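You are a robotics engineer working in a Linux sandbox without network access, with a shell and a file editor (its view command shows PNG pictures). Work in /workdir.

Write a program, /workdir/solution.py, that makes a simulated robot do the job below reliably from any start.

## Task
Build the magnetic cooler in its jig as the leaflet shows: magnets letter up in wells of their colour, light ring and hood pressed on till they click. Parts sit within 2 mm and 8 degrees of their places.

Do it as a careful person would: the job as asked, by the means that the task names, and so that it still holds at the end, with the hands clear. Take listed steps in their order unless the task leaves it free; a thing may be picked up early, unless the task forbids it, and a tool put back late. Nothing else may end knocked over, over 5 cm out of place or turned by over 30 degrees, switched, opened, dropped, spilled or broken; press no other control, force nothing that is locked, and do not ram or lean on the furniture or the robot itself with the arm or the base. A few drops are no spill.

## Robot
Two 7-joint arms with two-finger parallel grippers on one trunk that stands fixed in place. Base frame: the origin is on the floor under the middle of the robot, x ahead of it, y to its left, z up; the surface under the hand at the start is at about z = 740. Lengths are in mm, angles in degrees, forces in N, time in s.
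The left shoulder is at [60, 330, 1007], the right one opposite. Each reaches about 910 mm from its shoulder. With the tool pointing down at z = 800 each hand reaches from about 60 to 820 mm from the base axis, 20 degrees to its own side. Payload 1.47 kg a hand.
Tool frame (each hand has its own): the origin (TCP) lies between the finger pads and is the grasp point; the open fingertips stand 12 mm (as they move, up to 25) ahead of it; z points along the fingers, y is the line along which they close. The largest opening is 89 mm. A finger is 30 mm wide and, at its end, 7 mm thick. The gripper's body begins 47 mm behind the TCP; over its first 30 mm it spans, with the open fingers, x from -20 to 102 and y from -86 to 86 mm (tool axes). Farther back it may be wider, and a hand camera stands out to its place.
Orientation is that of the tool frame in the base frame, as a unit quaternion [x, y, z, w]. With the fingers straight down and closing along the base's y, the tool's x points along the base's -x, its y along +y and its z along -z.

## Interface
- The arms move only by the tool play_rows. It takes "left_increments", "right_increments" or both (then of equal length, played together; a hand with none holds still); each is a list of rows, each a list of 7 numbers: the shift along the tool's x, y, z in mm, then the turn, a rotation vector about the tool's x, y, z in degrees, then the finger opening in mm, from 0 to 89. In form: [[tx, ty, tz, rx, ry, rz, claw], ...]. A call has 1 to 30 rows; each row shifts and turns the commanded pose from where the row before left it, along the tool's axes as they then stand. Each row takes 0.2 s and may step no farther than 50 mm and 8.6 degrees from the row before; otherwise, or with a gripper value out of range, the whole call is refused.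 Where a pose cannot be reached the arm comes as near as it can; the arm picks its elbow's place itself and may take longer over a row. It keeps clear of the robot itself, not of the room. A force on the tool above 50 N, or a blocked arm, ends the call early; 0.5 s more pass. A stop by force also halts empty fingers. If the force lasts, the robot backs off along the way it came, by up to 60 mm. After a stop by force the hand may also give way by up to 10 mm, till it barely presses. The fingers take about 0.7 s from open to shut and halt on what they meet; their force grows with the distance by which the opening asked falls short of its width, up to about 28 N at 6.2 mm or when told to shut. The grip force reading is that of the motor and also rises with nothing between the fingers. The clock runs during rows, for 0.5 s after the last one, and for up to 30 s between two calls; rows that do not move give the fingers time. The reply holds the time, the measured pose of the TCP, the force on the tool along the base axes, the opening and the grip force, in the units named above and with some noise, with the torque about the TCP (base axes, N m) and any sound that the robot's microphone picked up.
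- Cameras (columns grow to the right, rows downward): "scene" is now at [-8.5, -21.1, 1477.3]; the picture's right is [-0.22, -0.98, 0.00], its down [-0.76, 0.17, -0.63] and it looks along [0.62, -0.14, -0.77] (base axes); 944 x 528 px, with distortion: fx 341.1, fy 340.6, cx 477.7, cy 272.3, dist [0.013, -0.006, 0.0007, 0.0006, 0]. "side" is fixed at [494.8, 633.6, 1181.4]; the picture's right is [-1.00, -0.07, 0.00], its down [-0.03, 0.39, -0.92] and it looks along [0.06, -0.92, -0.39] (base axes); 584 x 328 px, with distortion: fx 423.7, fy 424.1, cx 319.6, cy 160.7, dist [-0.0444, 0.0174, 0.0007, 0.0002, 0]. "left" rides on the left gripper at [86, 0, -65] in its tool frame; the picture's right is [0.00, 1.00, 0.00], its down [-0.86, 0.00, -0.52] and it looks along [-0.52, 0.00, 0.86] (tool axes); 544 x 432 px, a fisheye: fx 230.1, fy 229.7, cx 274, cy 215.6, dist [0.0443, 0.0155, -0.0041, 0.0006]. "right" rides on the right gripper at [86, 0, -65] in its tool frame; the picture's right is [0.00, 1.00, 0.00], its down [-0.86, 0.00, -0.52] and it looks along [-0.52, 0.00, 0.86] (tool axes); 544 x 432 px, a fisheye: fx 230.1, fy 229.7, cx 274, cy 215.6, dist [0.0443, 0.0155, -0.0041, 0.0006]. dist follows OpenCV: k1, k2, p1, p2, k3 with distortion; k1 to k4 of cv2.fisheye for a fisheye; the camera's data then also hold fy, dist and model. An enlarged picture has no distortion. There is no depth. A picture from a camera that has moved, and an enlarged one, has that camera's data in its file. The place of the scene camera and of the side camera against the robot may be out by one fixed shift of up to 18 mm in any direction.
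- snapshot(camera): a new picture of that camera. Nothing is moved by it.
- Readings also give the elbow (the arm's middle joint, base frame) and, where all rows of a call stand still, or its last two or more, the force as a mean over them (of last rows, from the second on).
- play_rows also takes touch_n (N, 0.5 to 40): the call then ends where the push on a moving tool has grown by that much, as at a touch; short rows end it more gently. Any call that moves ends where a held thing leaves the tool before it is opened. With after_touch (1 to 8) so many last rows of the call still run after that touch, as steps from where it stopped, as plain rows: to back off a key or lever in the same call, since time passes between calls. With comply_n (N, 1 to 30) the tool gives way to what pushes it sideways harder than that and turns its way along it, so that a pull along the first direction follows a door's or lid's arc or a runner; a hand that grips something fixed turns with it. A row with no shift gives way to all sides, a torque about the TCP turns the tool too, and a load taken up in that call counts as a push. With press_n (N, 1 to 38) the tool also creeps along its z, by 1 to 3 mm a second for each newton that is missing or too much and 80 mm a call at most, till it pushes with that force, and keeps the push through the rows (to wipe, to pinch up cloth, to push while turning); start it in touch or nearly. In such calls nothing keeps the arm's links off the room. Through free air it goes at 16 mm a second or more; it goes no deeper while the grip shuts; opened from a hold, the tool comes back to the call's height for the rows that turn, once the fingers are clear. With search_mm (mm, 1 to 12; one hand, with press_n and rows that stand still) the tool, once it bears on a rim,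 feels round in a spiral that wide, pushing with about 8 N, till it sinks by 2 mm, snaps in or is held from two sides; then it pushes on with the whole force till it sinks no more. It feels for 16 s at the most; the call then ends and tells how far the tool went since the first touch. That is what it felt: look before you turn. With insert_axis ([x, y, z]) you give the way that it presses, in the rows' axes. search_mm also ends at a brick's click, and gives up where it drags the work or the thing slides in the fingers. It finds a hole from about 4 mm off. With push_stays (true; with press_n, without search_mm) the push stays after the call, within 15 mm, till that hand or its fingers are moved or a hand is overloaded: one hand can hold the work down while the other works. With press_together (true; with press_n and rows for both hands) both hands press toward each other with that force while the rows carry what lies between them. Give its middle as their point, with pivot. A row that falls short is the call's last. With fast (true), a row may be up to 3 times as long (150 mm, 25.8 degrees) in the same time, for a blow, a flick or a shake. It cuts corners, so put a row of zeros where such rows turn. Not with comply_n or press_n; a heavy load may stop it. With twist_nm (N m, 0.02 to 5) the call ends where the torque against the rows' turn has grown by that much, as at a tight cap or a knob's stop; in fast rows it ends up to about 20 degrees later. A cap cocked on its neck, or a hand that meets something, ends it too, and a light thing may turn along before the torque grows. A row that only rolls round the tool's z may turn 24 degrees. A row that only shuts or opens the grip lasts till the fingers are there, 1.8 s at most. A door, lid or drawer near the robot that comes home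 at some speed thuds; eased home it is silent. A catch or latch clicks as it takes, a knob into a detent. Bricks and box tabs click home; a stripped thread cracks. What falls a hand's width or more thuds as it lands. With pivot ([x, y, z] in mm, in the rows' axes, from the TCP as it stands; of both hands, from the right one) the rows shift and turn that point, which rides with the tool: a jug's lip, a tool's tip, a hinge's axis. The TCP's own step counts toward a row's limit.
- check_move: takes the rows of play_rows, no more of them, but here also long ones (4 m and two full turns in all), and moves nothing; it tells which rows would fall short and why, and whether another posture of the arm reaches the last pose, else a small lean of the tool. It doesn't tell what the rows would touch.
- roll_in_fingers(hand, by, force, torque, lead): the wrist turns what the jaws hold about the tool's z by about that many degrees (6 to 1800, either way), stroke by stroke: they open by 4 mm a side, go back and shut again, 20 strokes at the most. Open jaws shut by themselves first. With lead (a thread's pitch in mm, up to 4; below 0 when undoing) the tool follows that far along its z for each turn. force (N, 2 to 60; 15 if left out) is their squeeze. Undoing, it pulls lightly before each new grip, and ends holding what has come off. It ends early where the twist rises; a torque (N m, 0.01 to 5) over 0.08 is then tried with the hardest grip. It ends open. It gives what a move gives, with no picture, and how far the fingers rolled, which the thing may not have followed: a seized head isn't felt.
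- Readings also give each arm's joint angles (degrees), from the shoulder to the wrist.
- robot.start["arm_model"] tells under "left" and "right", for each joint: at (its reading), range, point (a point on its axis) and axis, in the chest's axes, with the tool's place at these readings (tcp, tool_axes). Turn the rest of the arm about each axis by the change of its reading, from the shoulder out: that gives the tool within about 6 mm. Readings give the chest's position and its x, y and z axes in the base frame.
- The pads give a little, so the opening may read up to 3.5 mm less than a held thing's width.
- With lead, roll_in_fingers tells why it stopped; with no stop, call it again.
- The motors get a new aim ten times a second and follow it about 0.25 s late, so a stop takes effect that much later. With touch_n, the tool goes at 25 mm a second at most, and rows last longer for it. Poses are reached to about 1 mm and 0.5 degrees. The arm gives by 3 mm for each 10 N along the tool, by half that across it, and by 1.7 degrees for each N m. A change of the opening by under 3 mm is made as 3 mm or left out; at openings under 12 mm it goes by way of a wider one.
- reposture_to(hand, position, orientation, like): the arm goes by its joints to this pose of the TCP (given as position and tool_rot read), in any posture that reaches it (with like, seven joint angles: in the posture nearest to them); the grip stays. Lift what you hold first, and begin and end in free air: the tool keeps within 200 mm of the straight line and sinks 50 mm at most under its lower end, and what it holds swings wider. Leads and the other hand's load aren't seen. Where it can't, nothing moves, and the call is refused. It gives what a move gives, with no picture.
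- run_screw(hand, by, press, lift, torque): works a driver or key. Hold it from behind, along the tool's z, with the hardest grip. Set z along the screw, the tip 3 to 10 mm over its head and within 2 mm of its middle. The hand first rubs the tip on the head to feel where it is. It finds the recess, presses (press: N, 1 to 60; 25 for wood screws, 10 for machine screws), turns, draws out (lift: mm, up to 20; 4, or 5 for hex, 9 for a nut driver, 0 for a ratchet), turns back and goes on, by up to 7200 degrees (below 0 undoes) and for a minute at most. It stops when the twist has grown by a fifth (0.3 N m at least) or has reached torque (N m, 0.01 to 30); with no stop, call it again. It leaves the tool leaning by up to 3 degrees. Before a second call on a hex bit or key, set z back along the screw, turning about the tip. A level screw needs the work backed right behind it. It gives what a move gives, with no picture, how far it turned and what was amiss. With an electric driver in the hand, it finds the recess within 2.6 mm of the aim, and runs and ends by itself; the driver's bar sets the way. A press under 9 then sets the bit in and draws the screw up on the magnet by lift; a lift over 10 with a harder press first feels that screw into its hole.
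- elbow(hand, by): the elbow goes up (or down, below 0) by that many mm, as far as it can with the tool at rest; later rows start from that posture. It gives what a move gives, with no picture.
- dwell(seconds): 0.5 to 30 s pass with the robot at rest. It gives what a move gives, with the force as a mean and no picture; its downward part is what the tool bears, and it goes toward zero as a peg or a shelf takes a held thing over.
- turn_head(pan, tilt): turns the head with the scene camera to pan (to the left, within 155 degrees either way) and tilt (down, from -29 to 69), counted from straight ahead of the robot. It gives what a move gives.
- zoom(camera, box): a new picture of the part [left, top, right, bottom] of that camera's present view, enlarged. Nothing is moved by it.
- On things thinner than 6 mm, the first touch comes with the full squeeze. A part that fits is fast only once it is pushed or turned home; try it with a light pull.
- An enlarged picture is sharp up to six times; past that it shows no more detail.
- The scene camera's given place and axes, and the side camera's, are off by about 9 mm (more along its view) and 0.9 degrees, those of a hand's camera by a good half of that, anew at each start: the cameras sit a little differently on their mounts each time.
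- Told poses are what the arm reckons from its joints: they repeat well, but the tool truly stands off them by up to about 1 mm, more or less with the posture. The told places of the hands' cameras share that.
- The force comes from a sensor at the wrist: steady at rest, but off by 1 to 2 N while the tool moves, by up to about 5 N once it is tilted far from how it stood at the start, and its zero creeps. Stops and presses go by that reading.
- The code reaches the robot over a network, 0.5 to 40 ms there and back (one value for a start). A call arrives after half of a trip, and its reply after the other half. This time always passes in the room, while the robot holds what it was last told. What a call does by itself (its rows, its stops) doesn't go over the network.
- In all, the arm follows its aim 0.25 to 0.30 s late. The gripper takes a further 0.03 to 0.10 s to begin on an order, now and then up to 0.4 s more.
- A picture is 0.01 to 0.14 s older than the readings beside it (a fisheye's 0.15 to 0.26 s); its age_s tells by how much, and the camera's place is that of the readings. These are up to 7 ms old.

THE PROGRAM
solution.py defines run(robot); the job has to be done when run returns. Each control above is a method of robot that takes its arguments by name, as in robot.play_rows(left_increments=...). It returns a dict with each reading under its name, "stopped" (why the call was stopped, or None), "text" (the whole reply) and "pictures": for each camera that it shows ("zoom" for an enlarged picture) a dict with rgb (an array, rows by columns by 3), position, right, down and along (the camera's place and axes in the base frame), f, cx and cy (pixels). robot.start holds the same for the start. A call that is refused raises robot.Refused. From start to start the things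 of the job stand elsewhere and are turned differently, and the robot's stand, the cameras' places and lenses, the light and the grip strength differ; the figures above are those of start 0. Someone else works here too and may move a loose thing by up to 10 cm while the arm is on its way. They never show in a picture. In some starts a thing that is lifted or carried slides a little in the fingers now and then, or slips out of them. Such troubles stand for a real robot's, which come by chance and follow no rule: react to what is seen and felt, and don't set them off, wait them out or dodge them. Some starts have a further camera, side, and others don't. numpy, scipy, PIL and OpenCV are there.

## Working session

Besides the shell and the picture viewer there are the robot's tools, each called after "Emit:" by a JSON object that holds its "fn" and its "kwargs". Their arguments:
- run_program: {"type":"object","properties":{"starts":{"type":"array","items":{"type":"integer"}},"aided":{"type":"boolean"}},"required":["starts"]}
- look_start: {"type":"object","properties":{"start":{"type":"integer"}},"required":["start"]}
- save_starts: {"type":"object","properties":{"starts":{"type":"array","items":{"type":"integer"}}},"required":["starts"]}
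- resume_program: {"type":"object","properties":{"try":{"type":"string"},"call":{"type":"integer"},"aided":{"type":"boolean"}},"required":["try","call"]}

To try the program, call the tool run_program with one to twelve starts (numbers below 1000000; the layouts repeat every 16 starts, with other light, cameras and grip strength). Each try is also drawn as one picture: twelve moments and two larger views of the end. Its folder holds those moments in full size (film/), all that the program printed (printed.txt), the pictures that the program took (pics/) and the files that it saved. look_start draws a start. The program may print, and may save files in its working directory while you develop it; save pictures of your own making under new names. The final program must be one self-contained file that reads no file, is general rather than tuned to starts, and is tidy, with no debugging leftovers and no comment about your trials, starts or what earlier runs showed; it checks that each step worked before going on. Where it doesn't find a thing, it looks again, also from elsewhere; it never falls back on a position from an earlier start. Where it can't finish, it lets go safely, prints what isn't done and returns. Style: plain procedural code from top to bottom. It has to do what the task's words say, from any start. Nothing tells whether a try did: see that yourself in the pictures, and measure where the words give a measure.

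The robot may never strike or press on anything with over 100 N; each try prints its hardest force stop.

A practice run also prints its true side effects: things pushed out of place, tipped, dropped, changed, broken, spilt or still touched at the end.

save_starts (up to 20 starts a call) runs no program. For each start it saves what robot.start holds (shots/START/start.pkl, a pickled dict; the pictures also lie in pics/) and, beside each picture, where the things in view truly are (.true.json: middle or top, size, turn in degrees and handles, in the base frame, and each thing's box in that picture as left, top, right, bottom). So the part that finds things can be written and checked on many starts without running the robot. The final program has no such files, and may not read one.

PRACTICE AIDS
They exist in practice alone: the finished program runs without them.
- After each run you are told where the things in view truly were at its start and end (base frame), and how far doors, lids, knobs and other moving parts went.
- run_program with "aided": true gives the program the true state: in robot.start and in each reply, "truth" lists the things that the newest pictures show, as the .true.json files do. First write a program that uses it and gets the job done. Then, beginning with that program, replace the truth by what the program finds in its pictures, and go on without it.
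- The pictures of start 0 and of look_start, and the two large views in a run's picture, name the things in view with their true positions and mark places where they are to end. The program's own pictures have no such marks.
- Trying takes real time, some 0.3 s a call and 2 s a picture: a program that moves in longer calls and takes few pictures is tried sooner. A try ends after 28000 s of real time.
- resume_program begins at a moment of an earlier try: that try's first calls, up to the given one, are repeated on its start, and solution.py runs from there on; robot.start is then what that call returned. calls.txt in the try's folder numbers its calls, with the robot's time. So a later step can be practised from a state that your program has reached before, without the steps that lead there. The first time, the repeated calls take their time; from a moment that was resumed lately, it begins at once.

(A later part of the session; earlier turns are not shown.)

View /tmp/a.png

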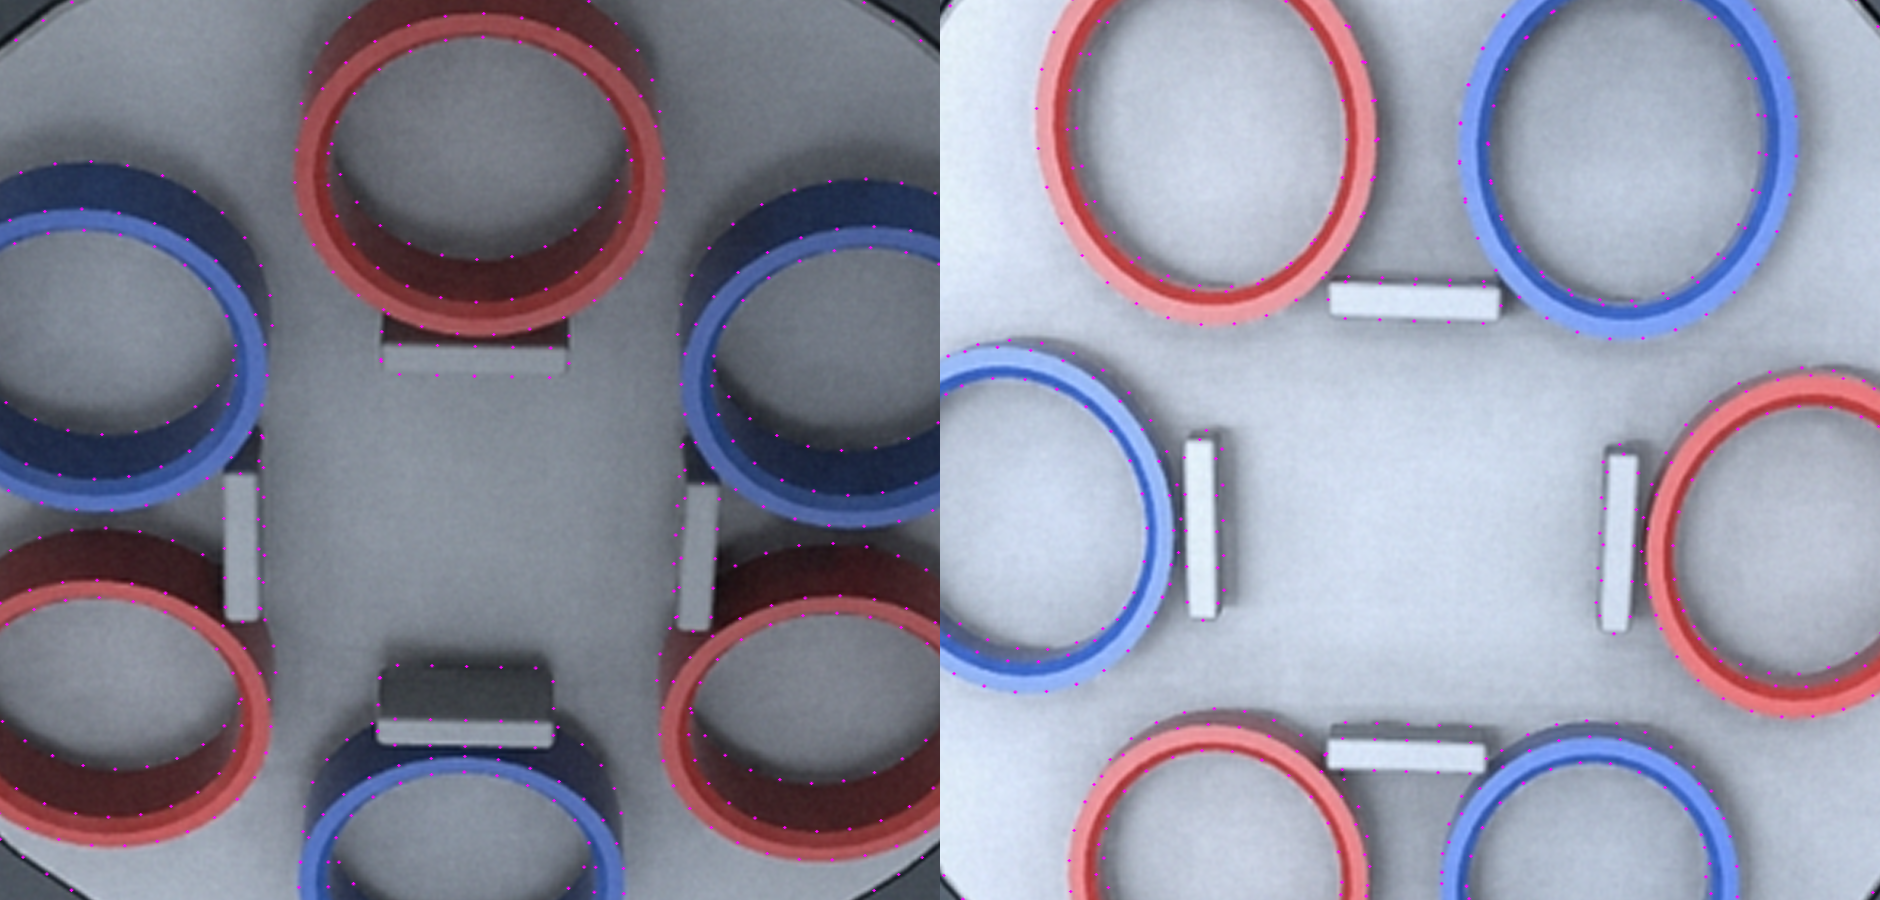

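```bash
cd /workdir && ls . src dev runs && wc -l src/*.py dev/*.py && cat src/a_geometry.py src/b_parts.py
```

```text
.:
dev
pics
runs
shots
solution.py
src
start0

dev:
aids.py
c2.py
c3.py
cal1.py
e1.py
e2.py
e3.py
e4.py
e5.py
e6.py
e7.py
e8.py
e9.py
f1.py
f2.py
f3.py
f4.py
f5.py
f6.py
f7.py
f8.py
f9.py
geo.py
lib0.py
m14.npy
m2.npy
m2.py
m3.py
meas.py
mont.py
off.py
s1.py
sub.py

runs:
002_start0
003_start0
004_start0
005_start14
006_start14
007_start14
008_start2
009_start0
009_start15
009_start2
009_start9
010_start2
011_start2
012_start2
013_start2
014_start2
015_start2
016_start2
017_start2
018_start2

src:
a_geometry.py
b_parts.py
c_robot.py
d_pictures.py
e_moving.py
g_inspect.py
h_handling.py
   216 src/a_geometry.py
    61 src/b_parts.py
   162 src/c_robot.py
   174 src/d_pictures.py
   100 src/e_moving.py
   131 src/g_inspect.py
   244 src/h_handling.py
    24 dev/aids.py
    12 dev/c2.py
    21 dev/c3.py
    47 dev/cal1.py
    30 dev/e1.py
    24 dev/e2.py
    47 dev/e3.py
    44 dev/e4.py
    26 dev/e5.py
    44 dev/e6.py
    57 dev/e7.py
    22 dev/e8.py
    34 dev/e9.py
    29 dev/f1.py
    13 dev/f2.py
    30 dev/f3.py
    16 dev/f4.py
    18 dev/f5.py
    19 dev/f6.py
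    12 dev/f7.py
    14 dev/f8.py
     6 dev/f9.py
    24 dev/geo.py
    54 dev/lib0.py
    15 dev/m2.py
    31 dev/m3.py
    26 dev/meas.py
    11 dev/mont.py
    29 dev/off.py
    18 dev/s1.py
     9 dev/sub.py
  1894 total
"""Builds the magnetic cooler in its jig, in the order of the leaflet.

Lengths are in mm, angles in degrees and forces in N. A pose is a 4 x 4 matrix in the base frame.
Every part is modelled from tubes and boxes. The same model is fitted to the edges in the hand
cameras' pictures and is used to keep the fingers clear.
"""
import functools
import itertools
import time

import cv2
import numpy as np
from scipy.optimize import least_squares
from scipy.spatial.distance import cdist
from scipy.spatial.transform import Rotation


# ---------------------------------------------------------------- poses

X, Y, Z = np.eye(3)


def shift(x=0.0, y=0.0, z=0.0):
    pose = np.eye(4)
    pose[:3, 3] = x, y, z
    return pose


def turn(vector):
    pose = np.eye(4)
    pose[:3, :3] = cv2.Rodrigues(np.radians(np.array(vector, float)))[0]
    return pose


def put_at(pose, point):
    pose = pose.copy()
    pose[:3, 3] = point
    return pose


def inverse(pose):
    back = np.eye(4)
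    back[:3, :3] = pose[:3, :3].T
    back[:3, 3] = -pose[:3, 3] @ pose[:3, :3]
    return back


def to_world(pose, points):
    return points @ pose[:3, :3].T + pose[:3, 3]


def to_local(pose, points):
    return (points - pose[:3, 3]) @ pose[:3, :3]


def nudged(pose, change):
    """The pose shifted by change[:3] and turned about its own origin by change[3:], in base axes."""
    return put_at(turn(change[3:6]) @ pose, pose[:3, 3] + change[:3])


def difference(pose, origin):
    """The change that nudges origin onto pose."""
    vector = Rotation.from_matrix(pose[:3, :3] @ origin[:3, :3].T).as_rotvec(degrees=True)
    return np.r_[pose[:3, 3] - origin[:3, 3], vector]


def length(vectors):
    return np.linalg.norm(vectors, axis=-1)


def unit(vectors):
    return vectors / np.maximum(length(vectors), 1e-9)[..., None]


def angle_between(a, b):
    return np.degrees(np.arccos(np.clip(unit(a) @ unit(b), -1, 1)))


def bearing(vector):
    return np.degrees(np.arctan2(vector[1], vector[0]))


def heading(angle):
    return np.array([np.cos(np.radians(angle)), np.sin(np.radians(angle)), 0])


def wrapped(angle, period=360):
    return (angle + period / 2) % period - period / 2


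def swing(a, b):
    """The shortest turn, as a rotation vector, that takes direction a to direction b."""
    axis = np.cross(a, b)
    return unit(axis if length(axis) > 1e-9 else np.cross(a, [0.6, 0.8, 0])) * angle_between(a, b)


def tilt_of(pose):
    return angle_between(pose[:3, 2], Z)


# ---------------------------------------------------------------- solids

def tube(inner, outer, low, high, middle=(0, 0), seen=True):
    return dict(round=True, inner=inner, half=np.array([outer, outer, (high - low) / 2]), seen=seen,
                pose=shift(middle[0], middle[1], (low + high) / 2))


def box(xs, ys, zs, yaw=0, seen=True):
    low, high = np.array([xs, ys, zs], float).T
    return dict(round=False, half=(high - low) / 2, seen=seen, pose=turn(yaw * Z) @ shift(*(low + high) / 2))


def square(half, low, high):
    return box((-half, half), (-half, half), (low, high))


def fence(inner, outer, half_length, low, high):
    return [box((inner, outer), (-half_length, half_length), (low, high), yaw) for yaw in (0, 90, 180, 270)]


def moved(solids, pose):
    return [dict(solid, pose=pose @ solid["pose"]) for solid in solids]


def gap(solids, points):
    """Distance of each point from the nearest solid, below zero inside."""
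    least = np.full(points.shape[:-1], np.inf)
    for solid in solids:
        local = to_local(solid["pose"], points)
        beyond = np.abs(local) - solid["half"]
        if solid["round"]:
            radius = length(local[..., :2])
            beyond[..., 0] = radius - solid["half"][0]
            beyond[..., 1] = solid["inner"] - radius if solid["inner"] else -1e6
        least = np.minimum(least, length(np.maximum(beyond, 0)) + np.minimum(beyond.max(-1), 0))
    return least


def hidden(solids, points, eye):
    """Whether a solid stands between each point and the eye."""
    rays = unit(eye - points) + 1e-9
    reach = length(eye - points)
    blocked = np.zeros(len(points), bool)
    for solid in solids:
        start, way = to_local(solid["pose"], points), rays @ solid["pose"][:3, :3]
        half = solid["half"] - 0.03
        middle, spread = -start / way, half / np.abs(way)
        if solid["round"]:
            flat = way[:, 0] ** 2 + way[:, 1] ** 2
            nearest = -(start[:, 0] * way[:, 0] + start[:, 1] * way[:, 1]) / flat
            miss = start[:, 0] ** 2 + start[:, 1] ** 2 - flat * nearest ** 2
            middle[:, :2] = nearest[:, None]
            spread[:, :2] = np.sqrt(np.maximum(half[0] ** 2 - miss, 0) / flat)[:, None]
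        enter = np.maximum((middle - spread).max(1), 0)
        leave = np.minimum((middle + spread).min(1), reach)
        hit = enter < leave
        if solid["round"] and solid["inner"]:
            widest = miss + flat * np.maximum((enter - nearest) ** 2, (leave - nearest) ** 2)
            hit &= widest > (solid["inner"] + 0.03) ** 2
        blocked |= hit
    return blocked


def box_edges(solid, solids, spacing):
    """Points along those edges of a box that are edges of the whole body too, with their directions."""
    half, rows = solid["half"], []
    for (a, b, c), u, v in itertools.product(((X, Y, Z), (Y, Z, X), (Z, X, Y)), (-1, 1), (-1, 1)):
        count = int(2 * half @ c / spacing + 0.3)
        rows += [(half * (u * a + v * b + ((2 * i + 1) / count - 1) * c), a, b, c) for i in range(count)]
    points, a, b, c = (np.array(rows) @ solid["pose"][:3, :3].T).transpose(1, 0, 2)
    points = points + solid["pose"][:3, 3]
    filled = sum(gap(solids, points + 0.05 * (u * a + v * b)) < 0 for u in (-1, 1) for v in (-1, 1))
    return np.hstack([points, c])[filled % 2 == 1]


def circle_edge(radius, level, middle, spacing):
    angles = np.linspace(0, 360, max(12, int(2 * np.pi * radius / spacing)), endpoint=False)
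    return np.array([[*(middle + radius * heading(angle) + level * Z), *heading(angle + 90)] for angle in angles])


def square_edge(half, level, spacing):
    steps = np.linspace(-half, half, int(2 * half / spacing) + 2)[1:-1]
    return np.array([[*(half * heading(angle) + step * heading(angle + 90) + level * Z), *heading(angle + 90)]
                     for angle in range(0, 360, 90) for step in steps])


def body(solids, height, spacing, circles=(), squares=(), **facts):
    """A model made of solids, with further edges as circles (radius, level[, middle]) and squares (half width, level).

    Its origin lies at half its height.
    """
    edges = [box_edges(solid, solids, spacing) for solid in solids if solid["seen"] and not solid["round"]]
    edges += [circle_edge(radius, level, sum(middle), spacing) for radius, level, *middle in circles]
    edges = np.concatenate(edges + [square_edge(half, level, spacing) for half, level in squares])
    return dict(solids=moved(solids, shift(z=-height / 2)), points=edges[:, :3] - height / 2 * Z, tangents=edges[:, 3:],
                height=height, spacing=spacing, **facts)


def outline(model, pose, eye, others=()):
    """The edges and contours of a model that show from the eye, in the model's own frame."""
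    near = to_local(pose, eye)
    points, tangents = [model["points"]], [model["tangents"]]
    for solid in model["solids"]:
        radius, _, half = solid["half"]
        away = near - solid["pose"][:3, 3]
        if solid["round"] and solid["seen"] and half > 2 and length(away[:2]) > radius + 0.2 * abs(away[2]):
            levels = np.arange(1 - half, half - 0.5, model["spacing"])[:, None] * Z
            for side in (-1, 1):
                angle = bearing(away) + side * np.degrees(np.arccos(radius / length(away[:2])))
                points.append(solid["pose"][:3, 3] + radius * heading(angle) + levels)
                tangents.append(np.tile(Z, (len(levels), 1)))
    points, tangents = np.concatenate(points), np.concatenate(tangents)
    shown = ~hidden(model["solids"], points, near) & (np.abs((unit(near - points) * tangents).sum(1)) < 0.97)
    shown[shown] = ~hidden(others, to_world(pose, points[shown]), eye)
    return points[shown], tangents[shown]



# ---------------------------------------------------------------- the parts

TABLE_LEVEL = 740.0
PALLET_THICKNESS = 12.0
PALLET_HALF = np.array([160.0, 310.0])
JIG_HEIGHT = 12.0
WELLS = [19 * heading(angle) for angle in range(0, 360, 60)]

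# From the middle of the pallet's top, x away from the robot: the pallet and the table, then the room left to
# the leaflet behind the pallet and to the neighbouring work place on its left.
BENCH = [box((-160, 160), (-310, 310), (-PALLET_THICKNESS, 0)), box((-900, 900), (-900, 900), (-99, -PALLET_THICKNESS))]
KEEP_OUT = [*moved([box((0, 200), (-330, 500), (0, 330))], shift(182, 0, -12) @ turn(33 * Y)),
            box((-220, 500), (368, 900), (-12, 125))]
# The low rings and the post on the pallet, on which nothing is to be put down.
MAGNET_SEATS = [box((-100, -10), (130, 260), (0, 1)), tube(0, 6, 0, 8, (70, 130))]

# The shell in its jig, from the shell's floor. The wells are red and blue in turn.
SHELL = body([tube(0, 50, -JIG_HEIGHT, 0, seen=False), *fence(9.3, 10.8, 4, 0, 4),
              *[tube(6.3, 7.6, 0, 3.5, well) for well in WELLS], *[tube(6.8, 7.6, 3.5, 4, well) for well in WELLS]], 0, 1.5,
             circles=[(29.95, 0)] + [(*circle, well) for well in WELLS for circle in ((7.62, 4), (6.3, 3.5), (7.62, 0), (6.3, 0))],
             step=1.0)

# step: of the search in pictures.  looks: the turn after which a part looks the same, 0 for any turn.
# width: between the fingers.  band: the middle of what they bear on, above the foot.
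# holds: how it may be held for fitting, as its offset along the tool's x and the fingertips' level above its foot.
# seat: the level of its foot above the shell's floor.  sinks: how far it goes into its seat.
# drops: how much of that is left when the fingers meet its neighbours.  marked: only marks tell its top from its foot.
MAGNET = body([tube(0, 6, 0.7, 9.65), tube(0, 5.3, 0, 10, seen=False)], 10, 0.7,
              circles=[(5.65, 10), (6, 9.65), (6, 0.7), (5.3, 0)],
              step=1.0, looks=0, width=12, band=5, holds=[(0, 4.9), (12.3, 4.9), (-12.3, 4.9)], seat=0, sinks=4, marked=True)
PARTS = {
    "red magnet": MAGNET,
    "blue magnet": MAGNET,
    "copper block": body(
        [square(9, 0.3, 10), *[dict(wall, seen=False) for wall in fence(8.05, 9, 9, 9.9, 11.5)]], 11.5, 1.0,
        squares=[(9, 9.8), (9, 11.5), (8.05, 11.5), (7.75, 10)],
        step=1.2, looks=90, width=18, band=5.75, holds=[(0, 7.6)], seat=0, sinks=4, drops=2.4, marked=True),
    "cooling tile": body(
        [square(7.5, 0.35, 3.9)], 4, 0.8,
        step=1.0, looks=90, width=15, band=2, holds=[(0, 1.2)], seat=10, sinks=1.5, drops=0.3),
    "light ring": body(
        [tube(26.85, 30, 1, 8), tube(27.7, 30, 0, 1), tube(25.9, 28.1, 8, 11.2), tube(25.9, 27.25, 11.2, 12)], 12, 2.5,
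        circles=[(25.9, 12), (27.25, 12), (28.1, 11.2), (28.1, 8), (30.05, 8), (30.05, 0), (26.85, 1), (25.9, 8)],
        step=1.6, looks=0, width=60, band=4, holds=[(0, 2.2)], seat=0, sinks=4, clicks=True),
    "heat sink": body(
        [tube(0, 22, 2.5, 4.4), tube(0, 7, 4.4, 13.2, seen=False), tube(0, 2, 13.2, 20), *fence(7.8, 11, 11, 0, 2.5),
         *[box((7, 22), (-0.5, 0.5), (4.4, 12.5), yaw) for yaw in range(0, 360, 15)]], 21, 3.0,
        circles=[(22.05, 2.65), (21.9, 4.4), (6.75, 13.45), (2.02, 20), (1, 21)],
        step=1.6, looks=15, width=44, band=7.5, holds=[(0, 3.0)], seat=11.5, sinks=2.5, keyed=90),
    "ring fan": body(
        [tube(20.6, 22, 0, 8), tube(2.25, 9, 0, 8, seen=False)], 8, 1.5,
        circles=[(22, 8), (22, 0), (20.6, 8), (9, 8), (2.25, 8)],
        step=1.6, looks=0, width=44, band=4, holds=[(0, 1.5)], seat=25, sinks=7.5),
    "grille hood": body(
        [tube(26.4, 30, 0, 28), tube(0, 6.8, 26, 28), *[tube(r, r + 1.95, 26, 28) for r in (10.5, 15.5, 20.5)],
         *[box((6.8, 26.4), (-1, 1), (26, 28), yaw) for yaw in range(0, 360, 60)]], 28, 3.0,
        circles=[(30, 0)] + [(r, 28) for r in (6.8, 10.5, 12.45, 15.5, 17.45, 20.5, 22.45, 26.4, 30)],
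        step=1.6, looks=60, width=60, band=14, holds=[(0, 9.0)], seat=8, sinks=4, clicks=True),
}
```

```bash
cd /workdir && cat src/c_robot.py src/d_pictures.py
```

```text
# ---------------------------------------------------------------- the hands

HANDS = ("left", "right")
DOWN = turn(180 * Y)
WIDE = 88
SQUEEZE = 4
cell = {}


class Trouble(Exception):
    """A step that didn't work."""


def other(hand):
    return HANDS[hand == "left"]


def tip_reach(opening):
    """How far the fingertips stand ahead of the TCP; the fingers swing on links of 55 mm."""
    return np.sqrt(55 ** 2 - (opening / 2 - 9) ** 2) - 29.9


def finger_solids(opening):
    tip, inner = tip_reach(opening), opening / 2
    return [box(xs, (inner + ys[0], inner + ys[1]), (tip - zs[1], tip - zs[0]), yaw)
            for yaw in (0, 180)
            for xs, ys, zs in (((-15, 15), (0, 7), (0, 43)), ((-8, 8), (7, 13), (8, 43)),
                               ((-15, 15), (3, 22), (43, 75)), ((-8, 8), (22, 42), (52, 75)))]


@functools.cache
def hand_points(opening, margin=0.0):
    """Points all over the fingers, with a margin at their sides, and round the gripper's body, camera and wrist."""
    def grid(xs, ys, zs):
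        return np.array(list(itertools.product(xs, ys, zs)), float)

    tip, inner = tip_reach(opening), opening / 2
    side, back = 15 + margin, inner + 7 + margin
    finger = np.concatenate([grid(np.linspace(-side, side, 11), np.linspace(inner, back, 3), tip - np.array([0, 3, 6, 10])),
                             grid(np.linspace(-side, side, 5), (inner, back), tip - np.arange(14, 44, 4)),
                             grid((-8, 0, 8), [back + 6], tip - np.arange(8, 44, 5)),
                             grid((-15, 0, 15), (inner + 3, inner + 22), (tip - 43, tip - 55)),
                             grid((-8, 8), [inner + 40], [tip - 54])])
    bulk = np.concatenate([grid((-20, 0, 20), np.linspace(-1, 1, 7) * max(inner + 44, 62), (-42, -75)),
                           grid((-39, 0, 39), (-52, 0, 52), (-75, -100, -130)),
                           grid((50, 78, 104), (-18, 18), (-55, -80, -105)),
                           grid((-50, 0, 50), (-50, 0, 50), (-160, -200, -250, -300))])
    return np.concatenate([finger, finger * [1, -1, 1], bulk])


def measured(hand):
    pose = shift(*cell["reply"][hand + "_position"])
    pose[:3, :3] = Rotation.from_quat(cell["reply"][hand + "_tool_rot"]).as_matrix()
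    return pose


def opening_of(hand):
    return cell["reply"][hand + "_opening"]


def force_on(hand):
    return np.array(cell["reply"][hand + "_force"])


def attitude(hand, pose):
    """The tool's spin and lean. At a spin of 0 or 360 its camera faces the shoulder and the wrist is at its end."""
    lean = swing(-Z, pose[:3, 2])
    yaw = bearing(-(turn(-lean) @ pose)[:3, 0])
    return (yaw - bearing(pose[:3, 3] - cell["shoulder"][hand])) % 360, lean


def tool_pose(hand, point, spin, lean=(0, 0, 0)):
    yaw = spin + bearing(point - cell["shoulder"][hand])
    return put_at(turn(lean) @ turn(yaw * Z) @ DOWN, point)


def spare_reach(hand, pose):
    """How much farther the arm could stretch at this pose."""
    wrist = to_local(pose, cell["shoulder"][hand]) + 247 * Z
    return 648 - np.hypot(length(wrist[:2]) - 76, wrist[2])


def between(hand, start, goal, step, turn_step):
    """Poses on the straight way to the goal; the spin goes the way round that the wrist allows."""
    (spin, lean), (last_spin, last_lean) = attitude(hand, start), attitude(hand, goal)
    change = difference(goal, start)
    sweep = last_spin - spin if length(change[3:]) > 5 or length(change[:3]) > 60 else wrapped(last_spin - spin)
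    round_shoulder = bearing(goal[:3, 3] - cell["shoulder"][hand]) - bearing(start[:3, 3] - cell["shoulder"][hand])
    turning = 1.15 * abs(sweep + round_shoulder) + 0.5 * abs(round_shoulder) + length(last_lean - lean)
    count = int(max(length(change[:3]) / step, turning / turn_step)) + 1
    return [tool_pose(hand, start[:3, 3] + share * change[:3], spin + share * sweep, lean + share * (last_lean - lean))
            for share in np.arange(1, count + 1) / count]


def way_through(hand, start, goals, step, turn_step):
    poses = [start]
    for goal in goals:
        poses += between(hand, poses[-1], goal, step, turn_step)
    return poses


def rows_through(hand, goals, step, turn_step):
    poses = way_through(hand, cell["aim"][hand], goals, step, turn_step)
    rows = [[*difference(inverse(a) @ b, np.eye(4)).tolist(), float(cell["claw"][hand])]
            for a, b in zip(poses, poses[1:])]
    return rows, poses


def can_follow(hand, goals):
    rows, _ = rows_through(hand, goals, 200, 45)
    try:
        return "would fall short" not in cell["robot"].check_move(**{hand + "_increments": rows})["text"]
    except cell["robot"].Refused:
        return False


def go(hand, *goals, step=45.0, claw=None, touch=None):
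    """Moves through the goals. With a touch force it tells whether it met something on its way."""
    if claw is not None:
        cell["claw"][hand] = claw
    rows, poses = rows_through(hand, goals, step, 8.3)
    options = dict(touch_n=touch) if touch else {}
    rows, poses = rows + [[0, 0, 0, 0, 0, 0, rows[-1][6]]], poses + poses[-1:]
    for first in range(0, len(rows), 30):
        reply = cell["robot"].play_rows(**{hand + "_increments": rows[first:first + 30]}, **options)
        cell["reply"] = reply
        cell["clicked"] |= "click" in reply["text"]
        aim, here = poses[min(first + 30, len(rows))], measured(hand)
        if touch and reply["stopped"] and "as much as was asked" in reply["stopped"]:
            way = unit(aim[:3, 3] - poses[first][:3, 3])
            nearest = min(poses, key=lambda pose: length(difference(here, pose)))
            cell["aim"][hand] = shift(*way * (way @ difference(here, nearest)[:3])) @ nearest
            return True
        error = difference(here, aim)
        if reply["stopped"] or length(error[:3]) > 4 or length(error[3:]) > 2:
            cell["aim"][hand] = here
            raise Trouble(f"the {hand} arm didn't get to its goal ({reply['stopped'] or 'it fell short'})")
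        # The aim is never told, so it is kept in step with what the arm reports.
        cell["aim"][hand] = nudged(aim, 0.15 * error)
    return False


def set_fingers(hand, claw):
    cell["claw"][hand] = claw
    row = [0, 0, 0, 0, 0, 0, float(claw)]
    cell["reply"] = cell["robot"].play_rows(**{hand + "_increments": [row, row]})


def reposture(hand, pose):
    """Takes the empty hand to a pose high in the air, with the elbow up."""
    side = 1 if hand == "left" else -1
    like = [-side * bearing(pose[:3, 3] - cell["shoulder"][hand]), 0, 0, 115, 0, 70,
            side * (attitude(hand, pose)[0] - 180)]
    cell["reply"] = cell["robot"].reposture_to(hand=hand, position=pose[:3, 3].tolist(), like=[float(a) for a in like],
                                               orientation=Rotation.from_matrix(pose[:3, :3]).as_quat().tolist())
    cell["aim"][hand] = measured(hand)


def rest_pose(hand):
    side = 1 if hand == "left" else -1
    return tool_pose(hand, cell["shoulder"][hand] + [400, side * 130, 10], 180 - side * 90)


# ---------------------------------------------------------------- pictures

def camera_pose(data):
    pose = shift(*data["position"])
    pose[:3, :3] = Rotation.from_matrix(np.array([data["right"], data["down"], data["along"]]).T).as_matrix()
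    return pose


NOMINAL_MOUNT = camera_pose(dict(position=(86, 0, -65), right=Y, down=(-0.8557, 0, -0.5174), along=(-0.5174, 0, 0.8557)))


def picture_of(data, hand=None):
    """A picture with its camera's pose, its colour gradients and what stands in front of the lens."""
    rgb = np.asarray(data["rgb"], np.float32)
    smooth = cv2.GaussianBlur(rgb, (0, 0), 1.1)
    slopes = [cv2.Sobel(smooth, cv2.CV_32F, 1 - axis, axis, scale=1 / 8) for axis in (0, 1)]
    grain = max(np.median(np.hypot(length(slopes[0]), length(slopes[1]))[::3, ::3]), 0.3)
    picture = dict(rgb=rgb, slopes=slopes, grain=grain, f=data["f"], middle=np.array([data["cx"], data["cy"]]),
                   pose=camera_pose(data), fingers=[])
    if hand:
        tool = picture["pose"] @ inverse(NOMINAL_MOUNT)
        solids = finger_solids(opening_of(hand)) + [box((-20, 22), (-70, 70), (-80, -44))]
        picture.update(tool=tool, pose=tool @ cell["mount"][hand], fingers=moved(solids, tool))
    return picture


def project(picture, points):
    local = to_local(picture["pose"], points)
    return picture["f"] * local[..., :2] / np.maximum(local[..., 2:], 1) + picture["middle"]


def sample(image, pixels):
    pixels = np.clip(pixels, -9999, 9999).astype(np.float32)
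    return cv2.remap(image, pixels[..., 0], pixels[..., 1], cv2.INTER_LINEAR)


def in_frame(picture, pixels, border=3):
    return ((pixels > border) & (pixels < np.array(picture["rgb"].shape[1::-1]) - 1 - border)).all(-1)


def photograph(hand, point, radius):
    """An enlarged picture, from a hand's camera, of a ball of that radius round the point."""
    lens = cell["lens"][hand]
    local = to_local(measured(hand) @ cell["mount"][hand], point)
    half = max(radius * length(local) / local[2] ** 2, 0.2)
    sides = local[:2] / local[2] + half * np.array([[-1, 0], [0, -1], [1, 0], [0, 1]])
    angles = np.arctan(length(sides))
    bent = angles * np.polyval([*lens["dist"][::-1], 1], angles ** 2)
    pixels = lens["f"] * unit(sides) * bent[:, None] + [lens["cx"], lens["cy"]]
    size = np.array(np.shape(lens["rgb"])[1::-1])
    low = np.clip(np.floor([pixels[0, 0], pixels[1, 1]]), 0, size - 40)
    high = np.clip(np.ceil([pixels[2, 0], pixels[3, 1]]), low + 40, size)
    time.sleep(0.25)  # a picture is older than the readings, and must not show the arm still moving
    reply = cell["robot"].zoom(camera=hand, box=[int(value) for value in (*low, *high)])
    return picture_of(reply["pictures"]["zoom"], hand)


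# ---------------------------------------------------------------- fitting models to pictures

def traced(picture, model, pose, others):
    """The model's visible edge points, and the edges' normals in the picture."""
    points, tangents = outline(model, pose, picture["pose"][:3, 3], [*others, *picture["fingers"]])
    pixels = project(picture, to_world(pose, points))
    along = unit(project(picture, to_world(pose, points + 0.1 * tangents)) - pixels)
    inside = in_frame(picture, pixels)
    return points[inside], along[inside, ::-1] * [1, -1]


def edges_across(picture, pixels, normals, reach):
    """Offsets and weights of the edges that cross each normal within so many pixels."""
    steps = np.arange(-np.ceil(reach), np.ceil(reach) + 1)
    lines = pixels[:, None] + steps[:, None] * normals[:, None]
    along = normals[:, ::-1] * [-1, 1]
    dx, dy = (sum(sample(slope, lines + k * along[:, None]) for k in (-2.5, 0, 2.5)) / 3 for slope in picture["slopes"])
    across, askew = (length(dx * way[:, None, :1] + dy * way[:, None, 1:]) for way in (normals, along))
    before, peak, after = across[:, :-2], across[:, 1:-1], across[:, 2:]
    found = (peak > before) & (peak >= after) & (peak > 2.5 * askew[:, 1:-1])
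    offsets = steps[1:-1] + found * 0.5 * (after - before) / np.maximum(2 * peak - before - after, 1e-6)
    peak = found * peak
    return offsets, np.clip(peak / picture["grain"] / 2.5 - 0.5, 0, 1) * np.sqrt(peak / (peak.max(1, keepdims=True) + 1e-6))


def settle(scene, doubts, widths):
    """Finds the numbers with which scene(numbers) lies on the pictures' edges.

    The scene is a list of (picture, model, pose, other solids). Each number is expected within its doubt of zero.
    Edges attract over each of the widths in turn. Returns the numbers and the share of the outline that was seen.
    """
    numbers, doubts = np.zeros(len(doubts)), np.array(doubts, float)
    for width in widths:
        views = scene(numbers)
        varied = [scene(numbers + 0.01 * row) for row in np.eye(len(numbers))]
        terms = []
        for index, (picture, model, pose, others) in enumerate(views):
            points, normals = traced(picture, model, pose, others)
            if len(points) < 5:
                continue
            pixels = project(picture, to_world(pose, points))
            moves = [project(view[index][0], to_world(view[index][2], points)) - pixels for view in varied]
            spread = max(width * picture["f"] / to_local(picture["pose"], pose[:3, 3])[2], 0.8)
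            terms.append(((np.array(moves) * normals).sum(-1).T / 0.01, spread,
                          *edges_across(picture, pixels, normals, 3.5 * spread + 2)))
        if not terms:
            return numbers, 0.0
        change = np.zeros(len(numbers))
        for _ in range(8):
            matrix, pull, seen = np.diag(1 / doubts ** 2), -numbers / doubts ** 2, []
            for slope, spread, offsets, weights in terms:
                near = weights * np.exp(-0.5 * ((offsets - (slope @ change)[:, None]) / spread) ** 2)
                total = near.sum(1) + 1e-9
                # Neighbouring edge points share their errors, so several count as one.
                trust = total / (total + 0.15) / spread ** 2 / 2
                matrix += (slope.T * trust) @ slope
                pull += (slope.T * trust) @ ((near * offsets).sum(1) / total)
                seen.append(near.max(1))
            change = np.linalg.solve(matrix, pull)
        numbers = numbers + change
    return numbers, np.concatenate(seen).mean()


def refine(model, pictures, pose, doubts, others=(), blur=0.6, axes=np.eye(3)):
    """The pose nearby that fits the pictures best, and the share of the outline that was seen."""
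    def posed(numbers):
        return nudged(pose, np.r_[axes @ numbers[:3], axes @ numbers[3:6]])

    def scene(numbers):
        # The told poses are a little off, and differently so for each picture.
        slack = numbers[6:].reshape(-1, 3)
        slack = slack - slack.mean(0)
        return [(picture, model, shift(*off) @ posed(numbers), others) for picture, off in zip(pictures, slack)]

    change, seen = settle(scene, [*doubts] + [0.15] * 3 * len(pictures), narrowing(blur))
    return posed(change), seen


def narrowing(blur):
    return np.geomspace(blur, 0.12, int(np.log(blur / 0.12) / 0.36) + 1)


def edge_field(picture, blur):
    """Edge strength, levelled, as a complex number that points at twice the angle of the edge's normal."""
    slope = picture["slopes"][0] + 1j * picture["slopes"][1]
    energy = (np.abs(slope) ** 2).sum(-1)
    field = (slope ** 2).sum(-1) / (cv2.dilate(energy, np.ones((5, 5))) + (3 * picture["grain"]) ** 2)
    return (cv2.GaussianBlur(field.real, (0, 0), blur) + 1j * cv2.GaussianBlur(field.imag, (0, 0), blur)).astype(np.complex64)


def best_fit(model, pictures, guesses, shifts, doubts, others=(), tries=4):
    """Tries every guess with every shift, and refines the most promising ones."""
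    fields = [edge_field(picture, 0.45 * model["step"] * picture["f"] / to_local(picture["pose"], guesses[0][:3, 3])[2])
              for picture in pictures]
    ranked = []
    for pose in guesses:
        scores = np.zeros(len(shifts))
        for picture, field in zip(pictures, fields):
            points, normals = traced(picture, model, shift(z=shifts[:, 2].max()) @ pose, others)
            some = np.linspace(0, len(points) - 1, min(len(points), 100)).astype(int)
            pixels = np.rint(project(picture, to_world(pose, points[some]) + shifts[:, None])).astype(int)
            found = field[pixels[..., 1].clip(0, field.shape[0] - 1), pixels[..., 0].clip(0, field.shape[1] - 1)]
            scores += (found @ ((normals[some] @ [1, -1j]) ** 2).astype(np.complex64)).real / (len(some) + 10)
        for _ in range(tries if len(guesses) < tries else 1):
            best = scores.argmax()
            ranked.append((scores[best], shift(*shifts[best]) @ pose))
            scores[length(shifts - shifts[best]) < 1.6 * model["step"]] = -1
    ranked.sort(key=lambda entry: -entry[0])
    fits = [refine(model, pictures, pose, doubts, others, 0.6 * model["step"]) for _, pose in ranked[:tries]]
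    return max(fits, key=lambda fit: fit[1])


def lattice(reach, step, levels=(0,)):
    ticks = np.arange(-round(reach / step), round(reach / step) + 1) * step
    return np.array([p for p in itertools.product(ticks, ticks, levels) if np.hypot(p[0], p[1]) <= reach + step / 2])
```

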